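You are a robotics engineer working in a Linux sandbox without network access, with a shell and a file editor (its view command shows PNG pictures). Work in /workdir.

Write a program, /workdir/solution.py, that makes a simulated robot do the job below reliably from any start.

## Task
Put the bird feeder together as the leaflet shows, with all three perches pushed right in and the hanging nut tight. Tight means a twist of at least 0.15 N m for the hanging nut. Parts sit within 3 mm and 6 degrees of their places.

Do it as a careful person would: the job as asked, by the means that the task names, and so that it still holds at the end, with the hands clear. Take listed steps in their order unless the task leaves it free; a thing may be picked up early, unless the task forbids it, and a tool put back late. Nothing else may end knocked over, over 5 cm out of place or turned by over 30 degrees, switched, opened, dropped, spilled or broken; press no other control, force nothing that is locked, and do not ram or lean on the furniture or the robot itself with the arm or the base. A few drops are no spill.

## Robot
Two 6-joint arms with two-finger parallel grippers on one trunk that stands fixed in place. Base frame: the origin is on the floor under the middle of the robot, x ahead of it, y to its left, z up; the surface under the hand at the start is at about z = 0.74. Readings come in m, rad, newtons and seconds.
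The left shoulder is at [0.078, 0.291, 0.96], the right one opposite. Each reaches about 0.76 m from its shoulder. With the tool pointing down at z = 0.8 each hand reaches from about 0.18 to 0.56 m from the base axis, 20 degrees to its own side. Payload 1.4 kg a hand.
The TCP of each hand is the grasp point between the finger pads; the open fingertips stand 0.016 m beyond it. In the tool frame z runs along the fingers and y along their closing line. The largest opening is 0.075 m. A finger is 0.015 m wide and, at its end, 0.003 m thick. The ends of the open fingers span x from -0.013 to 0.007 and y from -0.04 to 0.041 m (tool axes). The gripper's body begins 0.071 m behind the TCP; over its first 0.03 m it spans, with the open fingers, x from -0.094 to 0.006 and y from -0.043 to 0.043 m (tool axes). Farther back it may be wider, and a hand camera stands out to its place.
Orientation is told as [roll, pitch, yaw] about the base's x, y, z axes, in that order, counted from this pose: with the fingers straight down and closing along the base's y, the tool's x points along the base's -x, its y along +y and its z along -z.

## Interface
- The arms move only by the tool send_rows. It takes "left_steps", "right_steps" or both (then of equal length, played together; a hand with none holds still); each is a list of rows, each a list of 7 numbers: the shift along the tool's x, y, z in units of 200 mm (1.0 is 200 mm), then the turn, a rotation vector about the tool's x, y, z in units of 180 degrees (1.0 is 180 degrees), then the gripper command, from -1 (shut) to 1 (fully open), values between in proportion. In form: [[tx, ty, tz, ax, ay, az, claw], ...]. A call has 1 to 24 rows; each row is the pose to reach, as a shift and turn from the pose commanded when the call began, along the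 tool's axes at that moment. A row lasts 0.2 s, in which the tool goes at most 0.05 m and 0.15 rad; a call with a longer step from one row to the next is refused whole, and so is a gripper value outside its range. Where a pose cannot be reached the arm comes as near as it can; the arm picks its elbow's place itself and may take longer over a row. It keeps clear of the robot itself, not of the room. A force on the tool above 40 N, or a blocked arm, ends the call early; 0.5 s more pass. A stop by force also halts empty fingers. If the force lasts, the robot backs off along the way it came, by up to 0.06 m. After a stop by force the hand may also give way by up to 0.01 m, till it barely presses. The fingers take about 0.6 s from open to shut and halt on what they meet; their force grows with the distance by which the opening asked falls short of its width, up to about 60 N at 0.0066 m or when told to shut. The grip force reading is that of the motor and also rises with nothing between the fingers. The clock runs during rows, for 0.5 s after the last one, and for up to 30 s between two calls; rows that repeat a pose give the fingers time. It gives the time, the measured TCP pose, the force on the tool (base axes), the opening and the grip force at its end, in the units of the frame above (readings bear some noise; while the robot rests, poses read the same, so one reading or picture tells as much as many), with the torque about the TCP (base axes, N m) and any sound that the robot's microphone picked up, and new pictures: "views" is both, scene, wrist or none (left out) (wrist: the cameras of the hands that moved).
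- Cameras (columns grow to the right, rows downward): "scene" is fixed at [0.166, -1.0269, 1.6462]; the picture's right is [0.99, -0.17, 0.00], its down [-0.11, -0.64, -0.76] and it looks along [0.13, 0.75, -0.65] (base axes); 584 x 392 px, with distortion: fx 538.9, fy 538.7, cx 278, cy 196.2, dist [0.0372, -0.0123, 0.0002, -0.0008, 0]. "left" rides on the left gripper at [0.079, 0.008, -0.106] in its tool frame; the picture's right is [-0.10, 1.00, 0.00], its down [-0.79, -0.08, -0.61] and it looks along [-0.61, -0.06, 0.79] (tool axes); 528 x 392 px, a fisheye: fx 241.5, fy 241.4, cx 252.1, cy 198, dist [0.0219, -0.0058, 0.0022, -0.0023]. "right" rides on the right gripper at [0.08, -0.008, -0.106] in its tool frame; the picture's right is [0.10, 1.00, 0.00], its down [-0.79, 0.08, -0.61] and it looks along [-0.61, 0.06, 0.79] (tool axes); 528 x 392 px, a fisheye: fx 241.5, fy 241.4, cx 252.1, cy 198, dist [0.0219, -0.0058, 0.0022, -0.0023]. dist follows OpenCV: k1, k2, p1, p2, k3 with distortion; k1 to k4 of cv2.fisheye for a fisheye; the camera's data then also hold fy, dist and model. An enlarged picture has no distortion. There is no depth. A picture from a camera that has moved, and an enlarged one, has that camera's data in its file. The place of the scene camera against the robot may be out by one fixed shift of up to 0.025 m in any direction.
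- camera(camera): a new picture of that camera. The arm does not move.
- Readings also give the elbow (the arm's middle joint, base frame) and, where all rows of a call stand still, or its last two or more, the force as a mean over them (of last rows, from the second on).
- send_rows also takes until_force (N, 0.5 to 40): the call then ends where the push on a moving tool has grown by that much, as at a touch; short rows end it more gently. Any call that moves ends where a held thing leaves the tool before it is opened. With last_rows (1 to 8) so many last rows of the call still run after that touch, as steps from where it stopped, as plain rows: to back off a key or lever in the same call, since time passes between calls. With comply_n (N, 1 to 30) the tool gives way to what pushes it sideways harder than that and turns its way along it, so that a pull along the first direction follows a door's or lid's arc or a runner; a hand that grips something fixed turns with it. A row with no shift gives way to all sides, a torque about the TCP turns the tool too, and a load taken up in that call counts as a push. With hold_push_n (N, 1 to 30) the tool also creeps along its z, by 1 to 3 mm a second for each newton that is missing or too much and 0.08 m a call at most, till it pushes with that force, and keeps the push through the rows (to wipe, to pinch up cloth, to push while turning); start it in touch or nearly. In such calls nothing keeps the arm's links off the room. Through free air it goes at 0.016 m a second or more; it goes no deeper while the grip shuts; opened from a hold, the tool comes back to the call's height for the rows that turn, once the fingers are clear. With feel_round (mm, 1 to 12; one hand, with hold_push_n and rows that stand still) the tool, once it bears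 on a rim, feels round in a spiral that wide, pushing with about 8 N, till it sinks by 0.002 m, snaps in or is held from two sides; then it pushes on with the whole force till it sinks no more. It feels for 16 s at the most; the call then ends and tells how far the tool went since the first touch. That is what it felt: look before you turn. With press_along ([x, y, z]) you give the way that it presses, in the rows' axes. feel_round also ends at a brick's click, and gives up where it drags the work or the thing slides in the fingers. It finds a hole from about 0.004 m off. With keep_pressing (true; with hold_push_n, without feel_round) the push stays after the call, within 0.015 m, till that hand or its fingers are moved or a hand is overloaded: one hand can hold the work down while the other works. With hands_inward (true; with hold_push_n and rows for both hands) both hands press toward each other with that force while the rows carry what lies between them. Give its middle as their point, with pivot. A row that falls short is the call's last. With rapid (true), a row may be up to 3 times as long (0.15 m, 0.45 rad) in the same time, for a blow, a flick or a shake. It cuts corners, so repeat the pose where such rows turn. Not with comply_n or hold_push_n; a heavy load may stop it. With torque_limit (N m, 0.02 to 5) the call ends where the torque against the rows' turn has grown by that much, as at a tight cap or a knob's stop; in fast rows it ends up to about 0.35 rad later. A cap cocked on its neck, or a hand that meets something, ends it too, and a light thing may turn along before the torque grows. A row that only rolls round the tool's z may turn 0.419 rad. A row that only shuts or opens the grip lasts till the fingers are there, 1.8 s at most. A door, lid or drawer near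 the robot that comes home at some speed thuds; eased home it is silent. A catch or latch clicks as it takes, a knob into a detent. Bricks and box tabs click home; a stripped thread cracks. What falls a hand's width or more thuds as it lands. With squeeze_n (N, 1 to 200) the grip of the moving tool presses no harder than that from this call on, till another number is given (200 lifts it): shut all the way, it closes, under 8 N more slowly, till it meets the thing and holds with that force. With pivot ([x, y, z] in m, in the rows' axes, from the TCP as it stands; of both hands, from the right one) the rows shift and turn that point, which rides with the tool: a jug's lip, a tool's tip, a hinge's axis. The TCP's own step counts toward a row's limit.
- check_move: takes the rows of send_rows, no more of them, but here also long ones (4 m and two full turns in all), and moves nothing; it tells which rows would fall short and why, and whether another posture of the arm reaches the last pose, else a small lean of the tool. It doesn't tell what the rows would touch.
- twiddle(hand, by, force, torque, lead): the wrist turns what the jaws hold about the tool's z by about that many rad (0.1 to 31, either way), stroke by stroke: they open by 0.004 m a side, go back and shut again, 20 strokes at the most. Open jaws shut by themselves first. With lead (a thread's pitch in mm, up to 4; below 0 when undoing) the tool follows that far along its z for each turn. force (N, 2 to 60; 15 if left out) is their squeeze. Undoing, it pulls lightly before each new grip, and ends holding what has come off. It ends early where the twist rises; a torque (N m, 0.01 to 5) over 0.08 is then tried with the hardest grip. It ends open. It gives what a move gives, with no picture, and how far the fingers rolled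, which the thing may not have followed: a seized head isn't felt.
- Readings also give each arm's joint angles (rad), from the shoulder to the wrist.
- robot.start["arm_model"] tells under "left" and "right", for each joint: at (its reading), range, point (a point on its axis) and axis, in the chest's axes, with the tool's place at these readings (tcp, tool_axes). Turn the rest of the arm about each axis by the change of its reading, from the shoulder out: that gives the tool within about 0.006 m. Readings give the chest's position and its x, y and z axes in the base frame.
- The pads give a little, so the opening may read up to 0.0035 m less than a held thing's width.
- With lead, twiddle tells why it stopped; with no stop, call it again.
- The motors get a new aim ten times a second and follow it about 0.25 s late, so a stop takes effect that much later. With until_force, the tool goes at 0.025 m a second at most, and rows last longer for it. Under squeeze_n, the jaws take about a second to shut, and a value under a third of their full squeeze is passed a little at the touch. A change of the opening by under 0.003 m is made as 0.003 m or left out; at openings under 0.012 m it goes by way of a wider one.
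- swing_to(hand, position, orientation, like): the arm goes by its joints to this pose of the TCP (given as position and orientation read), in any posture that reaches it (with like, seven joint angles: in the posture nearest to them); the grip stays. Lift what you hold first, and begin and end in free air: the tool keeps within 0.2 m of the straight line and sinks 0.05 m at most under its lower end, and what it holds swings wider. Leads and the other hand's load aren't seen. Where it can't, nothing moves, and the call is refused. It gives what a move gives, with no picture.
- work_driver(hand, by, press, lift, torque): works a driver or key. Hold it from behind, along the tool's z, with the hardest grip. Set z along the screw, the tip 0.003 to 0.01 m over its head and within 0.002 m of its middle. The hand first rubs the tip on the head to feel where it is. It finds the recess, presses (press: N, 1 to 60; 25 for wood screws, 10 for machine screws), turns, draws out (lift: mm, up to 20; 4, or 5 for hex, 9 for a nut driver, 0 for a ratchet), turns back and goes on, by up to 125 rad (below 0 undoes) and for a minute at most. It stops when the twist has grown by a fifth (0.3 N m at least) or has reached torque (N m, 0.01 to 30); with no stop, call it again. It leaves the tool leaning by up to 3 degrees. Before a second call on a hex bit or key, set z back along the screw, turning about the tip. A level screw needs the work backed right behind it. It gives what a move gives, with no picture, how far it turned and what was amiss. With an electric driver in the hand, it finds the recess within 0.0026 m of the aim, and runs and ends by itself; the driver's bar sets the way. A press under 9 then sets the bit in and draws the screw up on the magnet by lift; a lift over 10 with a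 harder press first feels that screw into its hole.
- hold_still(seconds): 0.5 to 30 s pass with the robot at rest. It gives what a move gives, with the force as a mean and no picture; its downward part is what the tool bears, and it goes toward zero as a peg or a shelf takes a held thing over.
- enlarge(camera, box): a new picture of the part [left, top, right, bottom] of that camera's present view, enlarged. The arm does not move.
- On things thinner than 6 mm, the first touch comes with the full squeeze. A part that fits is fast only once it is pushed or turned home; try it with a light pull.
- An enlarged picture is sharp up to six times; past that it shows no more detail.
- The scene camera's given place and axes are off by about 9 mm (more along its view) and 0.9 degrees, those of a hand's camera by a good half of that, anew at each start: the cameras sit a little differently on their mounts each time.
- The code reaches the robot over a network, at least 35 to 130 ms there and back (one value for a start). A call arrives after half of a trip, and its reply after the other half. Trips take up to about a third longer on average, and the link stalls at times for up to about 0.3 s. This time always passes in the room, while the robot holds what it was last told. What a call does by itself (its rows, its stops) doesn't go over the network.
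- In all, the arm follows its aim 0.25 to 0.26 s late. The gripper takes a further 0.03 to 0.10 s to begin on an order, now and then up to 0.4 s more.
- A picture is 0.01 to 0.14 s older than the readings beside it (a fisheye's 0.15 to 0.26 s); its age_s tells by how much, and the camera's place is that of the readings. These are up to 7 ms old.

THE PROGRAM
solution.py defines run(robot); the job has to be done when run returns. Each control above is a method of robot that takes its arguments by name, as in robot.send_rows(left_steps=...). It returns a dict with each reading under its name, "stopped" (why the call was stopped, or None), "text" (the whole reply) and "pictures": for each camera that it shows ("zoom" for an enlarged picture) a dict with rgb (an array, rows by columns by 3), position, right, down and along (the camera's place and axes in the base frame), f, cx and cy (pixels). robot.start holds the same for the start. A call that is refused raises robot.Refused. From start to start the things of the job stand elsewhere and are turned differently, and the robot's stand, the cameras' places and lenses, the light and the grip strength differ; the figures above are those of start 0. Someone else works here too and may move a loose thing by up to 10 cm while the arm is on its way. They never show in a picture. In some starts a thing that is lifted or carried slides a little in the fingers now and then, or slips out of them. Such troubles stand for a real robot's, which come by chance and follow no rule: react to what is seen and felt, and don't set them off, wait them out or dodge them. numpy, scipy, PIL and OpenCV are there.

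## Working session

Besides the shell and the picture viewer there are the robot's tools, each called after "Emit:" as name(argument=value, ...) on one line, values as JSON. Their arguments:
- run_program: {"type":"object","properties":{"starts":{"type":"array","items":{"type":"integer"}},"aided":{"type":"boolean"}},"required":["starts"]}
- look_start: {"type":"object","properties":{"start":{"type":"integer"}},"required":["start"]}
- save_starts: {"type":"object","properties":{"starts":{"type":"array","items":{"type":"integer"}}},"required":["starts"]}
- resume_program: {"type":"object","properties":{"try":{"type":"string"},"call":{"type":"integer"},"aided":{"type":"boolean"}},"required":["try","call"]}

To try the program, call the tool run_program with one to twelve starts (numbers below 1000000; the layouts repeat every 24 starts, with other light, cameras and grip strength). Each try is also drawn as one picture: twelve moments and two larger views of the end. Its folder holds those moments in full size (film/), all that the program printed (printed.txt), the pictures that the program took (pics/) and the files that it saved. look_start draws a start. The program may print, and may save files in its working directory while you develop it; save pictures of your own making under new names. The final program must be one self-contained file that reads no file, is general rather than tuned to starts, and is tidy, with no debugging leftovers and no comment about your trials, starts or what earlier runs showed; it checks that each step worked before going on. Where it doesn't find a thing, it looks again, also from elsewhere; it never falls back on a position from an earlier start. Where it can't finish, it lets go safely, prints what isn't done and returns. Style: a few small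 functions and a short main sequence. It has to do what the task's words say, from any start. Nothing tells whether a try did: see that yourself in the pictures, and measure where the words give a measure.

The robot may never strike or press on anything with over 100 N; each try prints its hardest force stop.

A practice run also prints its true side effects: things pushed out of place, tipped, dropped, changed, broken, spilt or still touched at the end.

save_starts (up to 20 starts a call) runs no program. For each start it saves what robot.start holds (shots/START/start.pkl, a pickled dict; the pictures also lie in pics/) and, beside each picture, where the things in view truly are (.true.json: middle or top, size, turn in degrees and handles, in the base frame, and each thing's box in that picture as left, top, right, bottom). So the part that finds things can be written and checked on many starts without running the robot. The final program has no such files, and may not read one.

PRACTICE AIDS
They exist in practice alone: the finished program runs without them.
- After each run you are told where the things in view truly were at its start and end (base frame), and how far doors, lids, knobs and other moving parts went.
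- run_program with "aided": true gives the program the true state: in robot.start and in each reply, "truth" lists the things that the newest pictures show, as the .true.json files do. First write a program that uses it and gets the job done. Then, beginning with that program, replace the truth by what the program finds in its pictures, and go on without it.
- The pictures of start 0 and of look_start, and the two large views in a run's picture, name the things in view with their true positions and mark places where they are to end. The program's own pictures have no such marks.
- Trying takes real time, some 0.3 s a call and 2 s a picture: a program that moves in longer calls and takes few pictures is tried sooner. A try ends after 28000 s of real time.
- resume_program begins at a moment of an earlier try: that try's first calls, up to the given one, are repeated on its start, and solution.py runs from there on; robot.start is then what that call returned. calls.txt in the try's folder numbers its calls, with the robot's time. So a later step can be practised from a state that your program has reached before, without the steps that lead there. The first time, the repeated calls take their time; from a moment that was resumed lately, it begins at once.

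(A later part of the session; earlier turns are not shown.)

```bash
cd /workdir; cat src/b_belief.py src/c_vision.py
```

```text
# ---------------------------------------------------------------- what is believed

class Body:
    """Something with a pose, kept in its parent's frame, and with six errors in the filter."""
    size = 6

    def __init__(self, belief, parent=None, local=SAME):
        self.belief, self.parent, self.local = belief, parent, local
        self.errors = belief.add(self)

    @property
    def pose(self):
        return self.local if self.parent is None else self.parent.pose @ self.local

    def jacobian(self):
        """The twist of this body for each error in the filter."""
        result = np.zeros((6, len(self.belief.cov)))
        result[:, self.errors] = np.eye(6)
        if self.parent is None:
            return result
        offset = self.pose[:3, 3] - self.parent.pose[:3, 3]
        return both(self.parent.pose) @ result + lever(offset) @ self.parent.jacobian()

    def seen_from(self, other):
        return self.jacobian() - lever(self.pose[:3, 3] - other.pose[:3, 3]) @ other.jacobian()

    def correct(self, change):
        self.local = nudge(self.local, change)

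    def place(self, parent, local, doubt):
        """Forgets what was known, and takes this pose with this covariance."""
        self.parent, self.local = parent, local
        self.belief.cov[self.errors] = self.belief.cov[:, self.errors] = 0
        self.loosen(doubt)

    def loosen(self, doubt):
        self.belief.cov[self.errors, self.errors] += doubt

    def attach(self, parent):
        """Lets the body ride on another, or on nothing, from now on, from where it is."""
        change = np.eye(len(self.belief.cov))
        change[self.errors] = both(parent.pose).T @ self.seen_from(parent) if parent else self.jacobian()
        self.belief.cov = change @ self.belief.cov @ change.T
        self.parent, self.local = parent, inv(parent.pose) @ self.pose if parent else self.pose


class Belief:
    """An extended Kalman filter over the errors of all bodies."""

    def __init__(self):
        self.bodies, self.cov = [], np.zeros((0, 0))

    def add(self, body):
        self.bodies.append(body)
        self.cov = np.pad(self.cov, (0, body.size))
        return slice(len(self.cov) - body.size, len(self.cov))

    def update(self, jacobian, doubt, twist, information):
        """Takes in a twist that was fitted under the prior `doubt`, with the information that the fit added."""
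        cross = self.cov @ jacobian.T
        change = cross @ solve(doubt, twist)
        self.cov = self.cov - cross @ solve(np.eye(6) + information @ doubt, information) @ cross.T
        self.cov = (self.cov + self.cov.T) / 2 + np.diag((0.05 * change) ** 2)
        for body in self.bodies:
            body.correct(change[body.errors])


class Part(Body):
    def __init__(self, belief, kind, parent=None, local=SAME):
        super().__init__(belief, parent, local)
        self.kind, self.known = kind, False

    @property
    def middle(self):
        return apply(self.pose, self.kind.middle)

    def rest(self, x, y, yaw, off):
        """Takes the part to rest on the board about here."""
        lean = 0.05 if self.kind.rest is SAME else 3
        height = {PERCH: 4, NUT: 1}.get(self.kind, 0.1)
        self.place(None, frame((x, y, BOARD), Z * yaw) @ self.kind.rest,
                   spread(off, off, height, lean, lean, 10 if self.kind.period else 0.1))
        self.known = True

    def rest_again(self, off):
        """Takes the part to rest on the board below where it was last believed."""
        upright = self.pose @ inv(self.kind.rest)
        self.rest(*upright[:2, 3], np.arctan2(upright[1, 0], upright[0, 0]), off)

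    def rides_on(self, body):
        return self is body or self.parent is body or isinstance(self.parent, Part) and self.parent.rides_on(body)


def turned(axis, start, end):
    return np.arctan2(np.cross(start, end) @ axis, (start * end).sum(-1) - (start @ axis) * (end @ axis))


class Linkage:
    """The six joints of an arm as the robot itself reckons them."""

    def __init__(self, start, side):
        model, real = start["arm_model"][side], [0, 1, 3, 4, 5, 6]
        chest, origin = array(start["chest axes"]), array(start["chest position"])
        self.zero, self.limits = array(model["at"])[real], array(model["range"])[real]
        self.points, self.axes = array(model["point"])[real] @ chest + origin, unit(array(model["axis"])[real] @ chest)
        self.tool = frame(array(model["tcp"]) @ chest + origin,
                          Rotation.from_matrix((array(model["tool_axes"]) @ chest).T).as_rotvec())
        to_wrist = np.linalg.lstsq(np.c_[self.axes[4], -self.axes[5]], self.points[5] - self.points[4], rcond=None)[0]
        self.wrist = self.points[4] + to_wrist[0] * self.axes[4]
        self.ahead = np.cross(self.axes[1], Z)

    def links(self, joints):
        """How far each link has moved from where it was at the zero readings."""
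        moves = frame(self.points, self.axes * (joints - self.zero)[..., None]) @ frame(-self.points)
        for k in range(1, 6):
            moves[..., k, :, :] = moves[..., k - 1, :, :] @ moves[..., k, :, :]
        return moves

    def forward(self, joints):
        return self.links(joints)[..., 5, :, :] @ self.tool

    def inverse(self, pose):
        """The joint angles, elbow up, for a pose of the tool; not a number where it is too far."""
        move, across = pose @ inv(self.tool), self.axes[1]
        wrist = move[..., :3, :3] @ self.wrist + move[..., :3, 3]
        swing = turned(Z, self.ahead, wrist - self.points[0])
        rest = rot(np.multiply.outer(-swing, Z)) @ move[..., :3, :3]
        pointing = rest @ self.axes[5]
        pitch = turned(across, np.cross(across, self.axes[5]), np.cross(across, pointing))
        rest = rot(np.multiply.outer(-pitch, across)) @ rest
        bend = turned(self.axes[4], self.axes[5], rest @ self.axes[5])
        rest = rot(np.multiply.outer(-bend, self.axes[4])) @ rest
        roll = turned(self.axes[5], across, rest @ across)
        shoulder, elbow, knuckle, hand = (complex((p - self.points[0]) @ self.ahead, p[2])
                                          for p in (*self.points[1:4], self.wrist))
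        goal = norm((wrist - self.points[0])[..., :2]) + 1j * wrist[..., 2] - (hand - knuckle) * np.exp(-1j * pitch)
        a, b, c = abs(elbow - shoulder), abs(knuckle - elbow), abs(goal - shoulder)
        with np.errstate(invalid="ignore"):
            upper = (goal - shoulder) / c * a * np.exp(1j * np.arccos((a * a + c * c - b * b) / (2 * a * c)))
            lift = -np.angle(upper / (elbow - shoulder))
            fold = -np.angle((goal - shoulder - upper) / (knuckle - elbow)) - lift
            joints = self.zero + np.stack([swing * self.axes[0, 2], lift, fold, pitch - lift - fold, bend, roll], -1)
            return self.limits.mean(1) + wrap(joints - self.limits.mean(1))

    def screws(self, joints, point):
        """The twist at this point of the tool for a turn of each joint."""
        moves = self.links(joints)
        axes = (moves[..., :3, :3] @ self.axes[..., None])[..., 0]
        through = (moves[..., :3, :3] @ self.points[..., None])[..., 0] + moves[..., :3, 3]
        point = moves[..., 5, :3, :3] @ apply(self.tool, point) + moves[..., 5, :3, 3]
        return np.concatenate([np.cross(axes, point[..., None, :] - through), axes], -1)


class Hand(Body):
    """Where a hand truly is. Its errors: shift of the base, joint offsets, sag, and play that changes with moves."""
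    size = 21
    OFFSETS, SAG, PLAY = slice(3, 9), slice(9, 15), slice(15, 21)
    PLAY_SIZE = array([0.08, 0.08, 0.08, 0.15, 0.15, 0.2]) * DEG
    WEIGHT_AT = array([-0.044, 0, -0.11])

    def __init__(self, belief, start, side):
        super().__init__(belief)
        self.side, self.linkage = side, Linkage(start, side)
        self.joints, self.gap = self.linkage.zero, OPEN
        self.values = np.zeros(self.size)
        self.values[self.SAG] = array([0, 0, 0, 3.5, 4, 0]) * DEG
        self.loosen(np.diag(np.r_[0.01, 0.008, 0.008, array([0.7, 0.7, 0.7, 3.5, 1.2, 3, 0, 2, 2, 2, 2, 1]) * DEG,
                                  self.PLAY_SIZE] ** 2))
        self.camera, self.tips = Body(belief), Part(belief, TIPS, self)
        self.lens = Picture(start["pictures"][side])
        self.mount = inv(tool_pose(start, side)) @ self.lens.read_pose
        self.camera.place(self, self.mount, both(self.mount) @ spread(3, 3, 5, 0.5, 0.5, 0.5) @ both(self.mount).T)

    def load(self, joints):
        return -self.linkage.screws(joints, self.WEIGHT_AT)[..., 2]

    def bias(self, joints):
        return self.values[self.OFFSETS] + self.values[self.PLAY] + self.values[self.SAG] * self.load(joints)

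    def pose_at(self, joints):
        return frame(self.values[:3]) @ self.linkage.forward(joints + self.bias(joints))

    def joints_for(self, pose):
        """The readings at which the hand truly is at this pose."""
        true = self.linkage.inverse(frame(-self.values[:3]) @ pose)
        return true - self.bias(np.nan_to_num(true) - self.values[self.OFFSETS])

    @property
    def pose(self):
        return self.local

    def jacobian(self):
        screws = self.linkage.screws(self.joints + self.bias(self.joints), np.zeros(3)).T
        result = np.zeros((6, len(self.belief.cov)))
        result[:, self.errors] = np.c_[np.eye(6)[:, :3], screws, screws * self.load(self.joints), screws]
        return result

    def correct(self, change):
        self.values = self.values + change
        self.local = self.pose_at(self.joints)

    def read(self, pose):
        """Takes a new reading of the tool's pose; the play is forgotten as far as the arm has moved."""
        joints = self.linkage.inverse(pose)
        if np.isfinite(joints).all():
            play = np.arange(len(self.belief.cov))[self.errors][self.PLAY]
            kept = np.exp(-abs(joints - self.joints).max() / 0.3)
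            self.belief.cov[play] *= kept
            self.belief.cov[:, play] *= kept
            self.belief.cov[play, play] += (1 - kept ** 2) * self.PLAY_SIZE ** 2
            self.values[self.PLAY] *= kept
            self.joints = joints
        self.local = self.pose_at(self.joints)

    def solids(self):
        return [(FINGERS[s], self.pose @ shift(Y, s * self.gap / 2)) for s in (1, -1)] + [(PALM, self.pose)]


def tool_pose(readings, side):
    turn = Rotation.from_euler("xyz", readings[side + "_orientation"]).as_rotvec()
    return frame(readings[side + "_position"], turn) @ FINGERS_DOWN


# ---------------------------------------------------------------- seeing

class Picture:
    """A picture with its lens, and the camera's pose as the robot reads it."""

    def __init__(self, data):
        self.rgb, self.bend = data["rgb"], data["dist"] if data.get("model") == "fisheye" else None
        self.focal, self.centre = array([data["f"], data.get("fy", data["f"])]), array([data["cx"], data["cy"]]) - 0.5
        self.size = array(self.rgb.shape[1::-1])
        axes = Rotation.from_matrix(array([data["right"], data["down"], data["along"]]).T)
        self.read_pose = frame(data["position"], axes.as_rotvec())

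    def pixels(self, points):
        """Where points in the camera's frame show."""
        if self.bend is None:
            return points[..., :2] / np.maximum(points[..., 2:], 1e-4) * self.focal + self.centre
        angle = np.arctan2(norm(points[..., :2]), points[..., 2])[..., None]
        return unit(points[..., :2]) * angle * np.polyval([*self.bend[::-1], 1], angle ** 2) * self.focal + self.centre

    def shows(self, points):
        pixels = self.pixels(points)
        return ((pixels > 3) & (pixels < self.size - 4)).all(-1) & (unit(points)[..., 2] > 0.45)


def sample(image, pixels):
    return cv2.remap(image, pixels.astype(np.float32), None, cv2.INTER_LINEAR, borderMode=cv2.BORDER_REPLICATE)


def features(rgb):
    """Log brightness and two log colour ratios."""
    r, g, b = cv2.split(np.log(cv2.GaussianBlur(rgb.astype(np.float32), (0, 0), 0.8) + 12))
    return np.dstack([(r + g + b) / 3, 2.5 * (g - r), r + g - 2 * b])


class Crop:
    """The surroundings of a part in a picture, as a camera turned toward the part would see them."""

    def __init__(self, picture, kind, pose, margin):
        sight = apply(pose, kind.middle)
        self.turn = Rotation.align_vectors(Z, unit(sight))[0].as_matrix()
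        reach = min(kind.radius / norm(sight), 0.9)
        native = picture.focal[0] / unit(sight)[2]
        self.focal = min(native, (80 if kind.clear else 200) / reach)
        self.size, self.half = reach * self.focal, int(min((reach + margin / norm(sight)) * self.focal, 320))
        rows, columns = np.mgrid[-self.half:self.half + 1, -self.half:self.half + 1] / self.focal
        smooth = cv2.GaussianBlur(picture.rgb.astype(np.float32), (0, 0), 0.4 * native / self.focal - 0.2)
        self.rgb = sample(smooth, picture.pixels(np.dstack([columns, rows, 1 + 0 * rows]) @ self.turn))
        self.picture, self.features = picture, features(self.rgb)

    def pixels(self, points):
        points = points @ self.turn.T
        return points[..., :2] / np.maximum(points[..., 2:], 1e-4) * self.focal + self.half

    def shows(self, points):
        return self.picture.shows(points) & (abs(self.pixels(points) - self.half) < self.half - 2).all(-1)

    def rates(self, pose, points):
        """How the pixels of a part's points move with each twist of the part."""
        points = apply(pose, points)
        rates = np.stack([self.pixels(points + axis * 1e-6) - self.pixels(points) for axis in (X, Y, Z)], -1) / 1e-6
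        return np.concatenate([rates, np.cross((points - pose[:3, 3])[:, None], rates)], -1)

    def slopes(self, colour, scale):
        """Per pixel of the shrunk crop: the direction of any edge, and the way in which this colour fades."""
        small = cv2.resize(self.features, None, fx=scale, fy=scale, interpolation=cv2.INTER_AREA)
        gx, gy = (cv2.Sobel(small, -1, *order, scale=1 / 8) for order in ((1, 0), (0, 1)))
        floor = 0.01 + 0.025 * norm(colour)
        power = (gx ** 2 + gy ** 2).sum(-1) + floor ** 2
        cx, cy = gx @ unit(colour), gy @ unit(colour)
        fade = np.sqrt(cx ** 2 + cy ** 2 + (2 * floor) ** 2)
        maps = [(gx ** 2 - gy ** 2).sum(-1) / power, 2 * (gx * gy).sum(-1) / power, -cx / fade, -cy / fade]
        return cv2.GaussianBlur(np.dstack(maps).astype(np.float32), (0, 0), 0.8)


class Edges:
    """The edges of a part that a crop should show, in the part's frame. Poses are in the camera's frame."""

    def __init__(self, crop, kind, pose, blockers, spacing):
        eye = inv(pose)[:3, 3]
        step = max(norm(eye - kind.middle) / crop.focal * spacing, 0.6 * MM)
        points, tangents, outward, sharp = map(np.concatenate, zip(*[s.edges(eye, step) for s in kind.solids]))
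        open_view = kind.clear | (first_hit(kind.solids, SAME, eye, points + outward * 0.12 * MM - eye) > 0.9995)
        points, tangents, sharp = points[open_view], tangents[open_view], sharp[open_view]
        sideways = unit(np.cross(points - eye, tangents))
        free = [np.isinf(first_hit(kind.solids, SAME, eye, points + s * sideways * 0.35 * MM - eye)) for s in (1, -1)]
        side = free[0].astype(int) - free[1]
        keep = (sharp & kind.colour.any() | (side != 0)) & (norm(np.cross(unit(points - eye), tangents)) > 0.15) & (points[:, 2] > kind.cut)
        rays, whole = apply(pose, points), max(keep.sum(), 1)
        keep &= crop.shows(rays)
        for solids, at in blockers:
            keep &= first_hit(solids, at, np.zeros(3), rays) > 1
        self.crop, self.enough = crop, keep.sum() > max(15, 0.12 * whole)
        self.points, self.outline = points[keep], (side[keep] != 0) & kind.colour.any()
        self.tangents = tangents[keep] * np.where(side[keep] < 0, -1, 1)[:, None]

    def project(self, pose):
        """The edges' pixels, and their normals in the crop, outward on the outline."""
        pixels = self.crop.pixels(apply(pose, self.points))
        ahead = unit(self.crop.pixels(apply(pose, self.points + self.tangents * 1e-4)) - pixels)
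        return pixels, ahead[:, ::-1] * [-1, 1]

    def template(self, pose):
        """The edges' pixels, and the weights with which a crop's slopes there add up to a score."""
        pixels, normals = self.project(pose)
        nx, ny = normals.T
        weights = np.c_[nx * nx - ny * ny, 2 * nx * ny, normals * self.outline[:, None]]
        return pixels, (weights / (len(pixels) + self.outline.sum() + 10)).astype(np.float32)

    def match(self, pose, reach, colour):
        """The likeliest step in the crop across each edge: its pixel, the normal, and a weight."""
        pixels, normals = self.project(pose)
        offsets = np.arange(-reach - 2, reach + 2.1, 0.5)
        line = pixels[:, None] + normals[:, None] * offsets[:, None]
        profile = sum(sample(self.crop.features, line + normals[:, None, ::-1] * [k, -k]) for k in (-1.5, 0, 1.5)) / 3
        slope, offsets = (profile[:, 4:] - profile[:, :-4]) / 2, offsets[3:-3]
        fading = -slope @ unit(colour)
        tinted = np.hypot(slope[..., 0] / 2, np.where(fading > 0, fading, fading / 2)) * np.where(fading > 0, 1, 0.6)
        strength = np.where(self.outline[:, None], tinted, norm(slope))
        before, here, after = strength[:, :-2], strength[:, 1:-1], strength[:, 2:]
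        score = ((here > before) & (here >= after)) * here / (here + 0.06) * np.exp(-(offsets / reach) ** 2)
        best = np.arange(len(pixels)), score.argmax(1)
        before, here, after = before[best], here[best], after[best]
        found = offsets[best[1]] + np.clip((after - before) / (4 * here - 2 * (before + after) + 1e-9), -1, 1) / 2
        faint = np.clip(0.05 * norm(colour), 0.01, 0.02)
        return pixels + normals * found[:, None], normals, (score[best] > 0) * here ** 2 / (here ** 2 + faint ** 2)


def scan(crop, kind, poses, doubt, blockers):
    """Slides the edges of each pose over the crop; gives the index of the best, it shifted, and the doubt left."""
    rates, scale = crop.rates(poses[0], kind.middle[None])[0], min(1, 45 / crop.size)
    scatter = rates @ doubt @ rates.T + np.eye(2) * (2 / scale) ** 2
    gain = doubt @ rates.T @ inv(scatter)
    reach = int(min(3 * np.sqrt(scatter.trace()) * scale, 70))
    maps = np.pad(crop.slopes(kind.colour, scale), ((reach, reach + 1), (reach, reach + 1), (0, 0)))
    moves = np.dstack(np.meshgrid(*[np.arange(-reach, reach + 1) / scale] * 2))
    scores = np.tile(-0.004 * (moves @ inv(scatter) * moves).sum(-1), (len(poses), 1, 1))
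    for pose, score in zip(poses, scores):
        for pixel, weights in zip(*Edges(crop, kind, pose, blockers, 3 / scale).template(pose)):
            u, v = ((pixel + 0.5) * scale).astype(int)
            score += maps[v:v + 2 * reach + 1, u:u + 2 * reach + 1] @ weights
    best, v, u = np.unravel_index(scores.argmax(), scores.shape)
    return best, nudge(poses[best], gain @ moves[v, u]), doubt - gain @ rates @ doubt


def sift(crop, kind, pose, doubt, blockers):
    """Tries many poses round this one, keeps to the best of them, and narrows down."""
    dice = np.random.default_rng(0)
    for size in (40, 70, 120):
        scale = min(1, size / crop.size)
        maps, edges = crop.slopes(kind.colour, scale), Edges(crop, kind, pose, blockers, 3 / scale)
        for _ in range(3 * edges.enough):
            twists = dice.multivariate_normal(np.zeros(6), doubt, 250, check_valid="ignore", method="eigh")
            pixels = crop.pixels(apply(nudge(pose, twists), edges.points))
            scores = (sample(maps, (pixels + 0.5) * scale - 0.5) * edges.template(pose)[1]).sum((1, 2))
            elite = twists[np.argsort(-scores)[:20]]
            pose, doubt = nudge(pose, elite.mean(0)), np.cov(elite.T) + 0.2 * doubt
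    return pose


def fit(crop, kind, pose, prior, doubt, blockers):
    """Pulls a pose onto the crop's edges; gives it, the information gained, and the share of edges that agree."""
    trust = inv(doubt)
    for reach in (5, 4, 3, 2):
        edges = Edges(crop, kind, pose, blockers, 5)
        if not edges.enough:
            return pose, 0 * trust, 0.0
        found, normals, weights = edges.match(pose, reach, kind.colour)
        for width in np.maximum(reach * array([0.4, 0.25, 0.2, 0.2]), 0.5):
            misses = ((crop.pixels(apply(pose, edges.points)) - found) * normals).sum(1)
            rates = (crop.rates(pose, edges.points) * normals[..., None]).sum(1)
            pull = rates.T * 0.1 * weights / (width ** 2 + misses ** 2)
            pose = nudge(pose, -solve(pull @ rates + trust, pull @ misses + trust @ twist_between(prior, pose)))
    return pose, pull @ rates, np.average((abs(misses) < 1.2) * weights, weights=0.3 + edges.outline)


GRID = np.dstack(np.meshgrid(np.arange(0.16, 0.78, 0.0025), np.arange(-0.6, 0.6, 0.0025), indexing="ij"))


def from_above(picture, camera, height, blockers):
    """The colour at each place of the grid at this height, the board's grey taken off; 9 where it doesn't show."""
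    points = apply(inv(camera), np.dstack([GRID, np.full(GRID.shape[:2], BOARD + height)]))
    coarse = points[1::3, 1::3]
    hidden = np.any([first_hit(*blocker, np.zeros(3), coarse.reshape(-1, 3)) < 2 for blocker in blockers], 0)
    hidden = cv2.dilate(hidden.reshape(coarse.shape[:2]).astype(np.uint8), np.ones((2, 2)))
    shown = picture.shows(points) & (cv2.resize(hidden, GRID.shape[1::-1]) == 0)
    colour = sample(features(picture.rgb), picture.pixels(points))[..., 1:]
    greyish = shown & (norm(colour) < 0.35) & (abs(GRID - (0.42, 0)) < (0.16, 0.4)).all(-1)
    return np.where(shown[..., None], colour - (np.median(colour[greyish], 0) if greyish.any() else 0), 9)


def colour_spots(colour, kind):
    """For each place of the grid, how much it looks like this part with grey board round it."""
    tint, strength = kind.colour[1:], norm(kind.colour)
    share = colour @ tint / strength ** 2
    astray = colour @ (tint[::-1] * [1, -1]) / strength / (0.04 + 0.08 * strength)
    alike = np.exp(-(np.log(np.maximum(share, 1e-3)) / 0.5) ** 2 / 2 - astray ** 2 / 2).astype(np.float32)
    grey = ((norm(colour) < min(0.25, 0.6 * strength)) + 0.5 * (colour[..., 0] == 9)).astype(np.float32)
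    inner = min(kind.bulk[0][1], 0.045) / 0.0025
    outer = (kind.bulk[0][1] if kind is DISH else kind.radius) / 0.0025 + 3
    distance = np.hypot(*np.mgrid[-40:41, -40:41])
    ring = ((distance > outer) & (distance < outer + 4)).astype(np.float32)
    length = 2.5 if kind is PERCH else 1
    body = cv2.GaussianBlur(alike, (0, 0), 0.6 * inner * length)
    return body * length ** 0.7 * cv2.filter2D(grey, -1, ring / ring.sum()) ** (1 if kind is DISH else 2)
```

```bash
cd /workdir; cat src/d_arm.py src/f_handle.py
```

```text
# ---------------------------------------------------------------- moving

class Arm(Hand):
    """Drives one arm. `aim` is where its motors are told to be; they stick within `friction` of it."""

    def __init__(self, bench, side):
        super().__init__(bench.belief, bench.robot.start, side)
        self.bench, self.claw, self.force = bench, 1.0, np.zeros(3)
        self.read(tool_pose(bench.robot.start, side))
        self.aim, self.friction = self.joints, array([3, 8, 5.5, 6, 6.5, 6]) / 1000

    @property
    def other(self):
        return next(arm for arm in self.bench.arms if arm is not self)

    @property
    def held(self):
        return [part for part in self.bench.parts if part.known and part.rides_on(self)]

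    def send(self, aims, loaded=False, **options):
        """Plays joint aims as rows; gives why they were stopped, if they were. Under load the lead is kept."""
        steps = twist_between(SAME, inv(self.linkage.forward(self.aim)) @ self.linkage.forward(array(aims)))
        rows = np.c_[steps[:, :3] / 0.2, steps[:, 3:] / pi, np.full(len(steps), self.claw)]
        reply = self.bench.note(self.bench.robot.send_rows(**{self.side + "_steps": rows.tolist()}, **options))
        lead = aims[-1] - self.joints
        if reply["stopped"]:
            lead = 0 * lead
        self.aim = self.joints + (lead if loaded else np.clip(lead, -self.friction, self.friction))
        return reply["stopped"]

    def follow(self, path, pace=1.0, **options):
        """Follows a dense path of joint angles at a share of the top speed, aiming ahead by each joint's friction."""
        if not np.isfinite(path).all():
            raise Trouble("the %s arm cannot reach" % self.side)
        steps = twist_between(*(self.linkage.forward(p) for p in (path[:-1], path[1:])))
        effort = np.max([norm(steps[:, :3]) / 0.04, norm(steps[:, 3:]) / 0.12, abs(np.diff(path, axis=0)).max(1) / 0.17], 0)
        clock = np.r_[0, np.cumsum(effort / pace + 1e-9)]
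        count = int(clock[-1]) + 1
        ticks = np.r_[0.4, np.arange(1, count), count - 0.4, count] if count > 1 else np.ones(1)
        marks = np.stack([np.interp(np.r_[0, ticks] / count * clock[-1], clock, joint) for joint in path.T], 1)
        lead, aims = self.aim - self.joints, []
        for before, joints in zip(marks, marks[1:]):
            lead = np.where(abs(joints - before) > 0.0007, np.sign(joints - before) * self.friction, lead)
            aims.append(joints + lead)
        aims += aims[-1:] * (3 if count > 3 else 1)
        for first in range(0, len(aims), 22):
            if stopped := self.send(aims[first:first + 22], first + 22 < len(aims), **options):
                return stopped
        return None

    def line(self, goal):
        """The joint angles along the straight way to this pose."""
        path = self.joints_for(nudge(self.pose, np.linspace(0, 1, 25)[:, None] * twist_between(self.pose, goal)))
        return np.vstack([self.joints, path[1:]])

    def glide(self, goal, pace=0.4, **options):
        return self.follow(self.line(goal), pace, **options)

    def settle(self, goal, within=MM, point=np.zeros(3), axis=Z, tries=6):
        """Glides to a pose, and again until this point of the tool is close to its place, above all across the axis."""
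        for _ in range(tries):
            miss = apply(goal, point) - apply(self.pose, point)
            if max(norm(np.cross(miss, axis)), norm(miss) / 2, 0.05 * norm(twist_between(self.pose, goal)[3:])) < within:
                return
            target, lead = self.joints_for(goal), self.aim - self.joints
            way = np.sign(target - self.joints)
            if stopped := self.glide(goal):
                raise Trouble("the %s arm was stopped: %s" % (self.side, stopped))
            short = np.clip((target - self.joints) * way, -0.01, 0.01) * (way * lead < 0)
            self.friction = np.clip(self.friction + 0.12 * short, 0.001, 0.016)

    def grip(self, gap, squeeze=30):
        """Opens the fingers to this gap, or shuts them with this force."""
        self.claw = float(np.clip(2 * gap / OPEN - 1, -1, 1))
        self.send([self.aim] * (3 if gap else 6), loaded=True, squeeze_n=squeeze)

    def balls(self, joints, gaps):
        """Spheres round hand and arm, some room to spare included: their centres for each posture, and radii."""
        links = frame(self.values[:3]) @ self.linkage.links(joints + self.bias(joints))
        finger = np.vstack([FINGER_BALLS + [0, gap / 2, 0, 0] for gap in gaps])
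        hand = np.vstack([finger, finger * [1, -1, 1, 1], PALM_BALLS + [0, 0, 0, 0.002]])
        points, outward = self.linkage.points, self.linkage.axes[4]
        centres = [apply(links[:, 5] @ self.linkage.tool, hand[:, :3]),
                   apply(links[:, 3], array([self.linkage.wrist + 0.068 * outward, points[3] + 0.045 * outward])),
                   apply(links[:, 2], np.linspace(points[2], points[3], 5)),
                   apply(links[:, 1], np.linspace(points[1], points[2], 4)[1:3])]
        return np.concatenate(centres, 1), np.r_[hand[:, 3], np.full(9, 0.052)]

    def clearance(self, joints, gaps=None, part=None):
        """For each posture, the least room round this arm with what it holds, or with these gaps at this part."""
        centres, radii = self.balls(joints, gaps or [self.gap])
        if self.held and part is None:
            skin = apply(inv(self.pose), np.vstack([apply(held.pose, held.kind.skin) for held in self.held]))
            centres = np.concatenate([centres, apply(self.pose_at(joints), skin)], 1)
            radii = np.r_[radii, np.zeros(len(skin))]
        theirs, sizes = self.other.balls(self.other.joints[None], [self.other.gap])
        apart = cdist(centres.reshape(-1, 3), theirs[0]) - sizes
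        room = np.minimum(self.bench.distance(centres, self.held + [part]), apart.min(1).reshape(centres.shape[:2]))
        return (room - radii).min(1)

    def leeway(self, joints):
        """How far each posture is from the joints' limits and from a stretched elbow."""
        low, high = self.linkage.limits.T + [[0, 0, 0.25, 0, 0, 0], [0] * 6]
        return np.nan_to_num(np.minimum(joints - low, high - joints).min(-1), nan=-1)

    def rate(self, poses, gaps, part):
        """Marks from 0 to 1 for each row of stations: 0 if one is out of reach or touches something."""
        joints = self.joints_for(poses.reshape(-1, 4, 4)).reshape(poses.shape[:-2] + (6,))
        marks = np.clip((self.leeway(joints).min(-1) - 0.04) / 0.3, 0, 1) ** 0.5
        marks *= abs(np.diff(np.nan_to_num(joints), axis=-2)).max((-1, -2), initial=0) < 1
        for station in range(poses.shape[-3])[::-1]:
            alive = marks > 0
            if alive.any():
                room = self.clearance(joints[alive, station], gaps, part)
                marks[alive] *= np.clip((room - 0.002) / 0.01, 0, 1) ** 0.4
        return marks

    def route(self, goal, room=0.02):
        """A dense path to these joint angles that keeps this room, or as much as its ends allow."""
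        ends, dice = array([self.joints, goal]), np.random.default_rng(0)
        tips, tight = self.pose_at(ends), self.clearance(ends) - 0.002

        def is_free(path):
            away = cdist(self.pose_at(path)[:, :3, 3], tips[:, :3, 3])
            return self.clearance(path) >= np.minimum((tight + 0.15 * away).min(1), room)

        def between(a, b):
            return np.linspace(a, b, int(abs(a - b).max() / 0.025) + 2)

        if is_free(between(*ends)).all():
            return between(*ends)
        raised = [self.joints_for(chain(shift(Z, np.linspace(0.03, 0.24, 8)), tip)) for tip in tips]
        mixed = ends[0] + dice.uniform(0, 1, (300, 6)) * (ends[1] - ends[0]) + dice.normal(0, 0.3, (300, 6))
        nodes = np.vstack([*raised, mixed])
        nodes = nodes[self.leeway(nodes) > 0.04]
        nodes = np.vstack([ends, nodes[is_free(nodes)][:90]])
        cost, proven = cdist(nodes, nodes) + 0.2, set()
        for _ in range(400):
            before, way = dijkstra(cost, indices=0, return_predecessors=True)[1], [1]
            while before[way[0]] >= 0:
                way.insert(0, before[way[0]])
            if len(way) == 1:
                break
            for a, b in set(zip(way, way[1:])) - proven:
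                if not is_free(between(nodes[a], nodes[b])).all():
                    cost[a, b] = cost[b, a] = 0
                    break
                proven.add((a, b))
            else:
                return np.vstack([between(nodes[a], nodes[b]) for a, b in zip(way, way[1:])])
        raise Trouble("no free way for the %s arm" % self.side)

    def travel(self, goal):
        """Goes to a pose through free air."""
        joints = self.joints_for(goal)
        if self.leeway(joints) < 0:
            raise Trouble("the %s arm cannot reach" % self.side)
        if stopped := self.follow(self.route(joints), 0.7 if self.held else 1):
            raise Trouble("the %s arm was stopped: %s" % (self.side, stopped))


class Bench:
    """The robot, its arms, the parts, and the room round them."""
    PLATFORM = array([(-0.2, -0.44, 0.80), (0.168, 0.44, 0.862)])
    SIDES = 0.56

    def __init__(self, robot):
        self.robot, self.belief = robot, Belief()
        self.parts = [Part(self.belief, kind) for kind in (DISH, ROOF, COLLAR, CONE, TUBE, PERCH, PERCH, PERCH, NUT)]
        self.dish, self.roof, self.collar, self.cone, self.tube, *self.perches, self.nut = self.parts
        self.rod = Part(self.belief, ROD, self.dish, shift(Z, ROD_TOP))
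        self.arms = self.left, self.right = Arm(self, "left"), Arm(self, "right")
        self.board, self.cradles = array([(0.17, -0.5), (0.7, 0.5)]), []
        self.floor = BOARD + 0.09                          # until the parts are found, all stay above the tallest

    def note(self, reply):
        for arm in self.arms:
            arm.read(tool_pose(reply, arm.side))
            arm.gap, arm.force = reply[arm.side + "_finger_gap"], array(reply[arm.side + "_force"])
        return reply

    def distance(self, points, ignored=(), room=True):
        """How far points are from the parts and cradles, and from the board, platform, leaflet and side tables."""
        cylinders = [(part.pose @ pose, *sizes) for part in self.parts if part.known and part not in ignored
                     for pose, *sizes in part.kind.bulk] + self.cradles
        x, y, z = np.moveaxis(points, -1, 0)
        least = np.full(z.shape, np.inf)
        if room:
            leaflet = np.maximum((self.board[1, 0] if self.floor == BOARD else 0.5) + 0.3 * (z - BOARD) - x, z - 1.02)
            platform = norm(np.maximum(np.maximum(self.PLATFORM[0] - points, points - self.PLATFORM[1]), 0))
            least = np.min([z - self.floor + 0.003, leaflet + 0.01, platform, np.maximum(self.SIDES - abs(y), z - 0.98)], 0)
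        for pose, radius, low, high in cylinders:
            u, v, w = np.moveaxis(apply(inv(pose), points), -1, 0)
            out, beyond = np.sqrt(u * u + v * v) - radius, np.maximum(low - w, w - high)
            corner = np.sqrt(out * out + beyond * beyond)
            least = np.minimum(least, np.where((out > 0) & (beyond > 0), corner, np.maximum(out, beyond)))
        return least


# ---------------------------------------------------------------- handling

ROUND = spin(Z, angles(18))
LIFT = shift(Z, 0.045)


class Grip:
    """Ways to hold a part: poses of the tool in its frame, turns that leave it the same, width, and squeeze."""

    def __init__(self, poses, turns, width, squeeze):
        self.poses, self.turns, self.width, self.squeeze = poses, turns, width * MM, squeeze
        self.gap = min(self.width + 0.022, OPEN)


def tip_grips(height, tilts, yaws=0.0):
    """Poses of the tool that hold with the ends of the fingers at this height of a part's axis."""
    return hand_poses(Z * height * MM, yaws, array(tilts) * DEG) @ shift(Z, -0.01)


def rate_ways(arm, part, way, grip, holds):
    """The tool's poses along a part's way for each turn and hold, and their marks."""
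    stations = way @ (grip.turns[:, None] @ holds)[:, :, None]
    return stations, arm.rate(stations, [grip.gap, grip.width], part)


def best_way(arm, part, way, grip, hold):
    stations, marks = rate_ways(arm, part, way, grip, hold[None])
    if marks.max() == 0:
        raise Trouble("the %s arm cannot reach" % arm.side)
    return stations[marks.argmax(), 0]


def rate_holds(arm, part, grip, way):
    """Marks for each hold, to pick the part up with it and to bring it along this way."""
    return np.prod([rate_ways(arm, part, w, grip, grip.poses)[1].max(0) for w in (array([LIFT, SAME]) @ part.pose, way)], 0)


def grasp(arm, part, grip, hold):
    """Shuts the hand on a part."""
    arm.grip(grip.gap)
    above, at = best_way(arm, part, array([LIFT, SAME]) @ part.pose, grip, hold)
    chosen = inv(part.pose) @ at
    arm.travel(above)
    for height in (0.02, 0):
        if not look(arm, part):
            raise Trouble("cannot see the " + part.kind.name)
        arm.settle(shift(Z, height) @ part.pose @ chosen, 1.3 * MM + 0.1 * height)
    arm.grip(0, grip.squeeze)
    if abs(arm.gap - grip.width + 0.001) > 0.004:
        raise Trouble("missed the " + part.kind.name)
    return chosen


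def pick(arm, part, grip, hold):
    local = inv(grasp(arm, part, grip, hold))
    part.place(arm, local, lever(local[:3, 3]) @ spread(2, 0.4, 2, 1, 2.5, 1) @ lever(local[:3, 3]).T)
    arm.glide(LIFT @ arm.pose)
    if not look(arm, part):
        raise Trouble("lost the " + part.kind.name)


def watch(arm, point, side, distance=0.22):
    """Brings the camera to see a point as nearly as it can from this side or the opposite one, and a little above."""
    poses, joints, sides = viewpoints(arm, point, distance)
    marks = abs(sides @ side) - abs(sides[:, 2] - 0.25) - 0.05 * norm(joints - arm.joints)
    arm.travel(poses[marks.argmax()])


class Track:
    """A straight way of a held part along the z of a frame fixed on another part; stations are heights on it."""

    def __init__(self, arm, part, grip, base, frames, stations):
        self.arm, self.part, self.base = arm, part, base
        ways = base.pose @ chain(frames, grip.turns)[:, None] @ shift(Z, array(stations))
        marks = arm.rate(ways @ inv(part.local), [grip.gap, grip.width], part)
        if marks.max() == 0:
            raise Trouble("the %s arm cannot bring the %s there" % (arm.side, part.kind.name))
        self.frame = chain(frames, grip.turns)[marks.argmax()]

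    def tool(self, height):
        return self.base.pose @ self.frame @ shift(Z, height) @ inv(self.part.local)

    @property
    def height(self):
        return (inv(self.base.pose @ self.frame) @ self.part.pose)[2, 3]

    def settle(self, height, within):
        self.arm.settle(self.tool(height), within, self.part.local[:3, 3], self.part.pose[:3, 2])

    def sink(self, stop):
        """Goes down in short steps as long as the part follows; tells whether it got there."""
        for height in np.r_[np.arange(self.height - 0.006, stop, -0.006), stop - 0.002, stop - 0.003]:
            self.arm.glide(self.tool(height), 0.25)
            log('sink', height * 1e3, twist_between(self.arm.pose, self.tool(height))[:3] * 1e3, self.arm.force)
            if self.height < stop + 0.001 or self.height > height + 0.0045:
                break
        return self.height < stop + 0.002


def let_go(arm, part, grip, parent):
    part.attach(parent)
    arm.grip(grip.gap)
    arm.glide(LIFT @ arm.pose)
```

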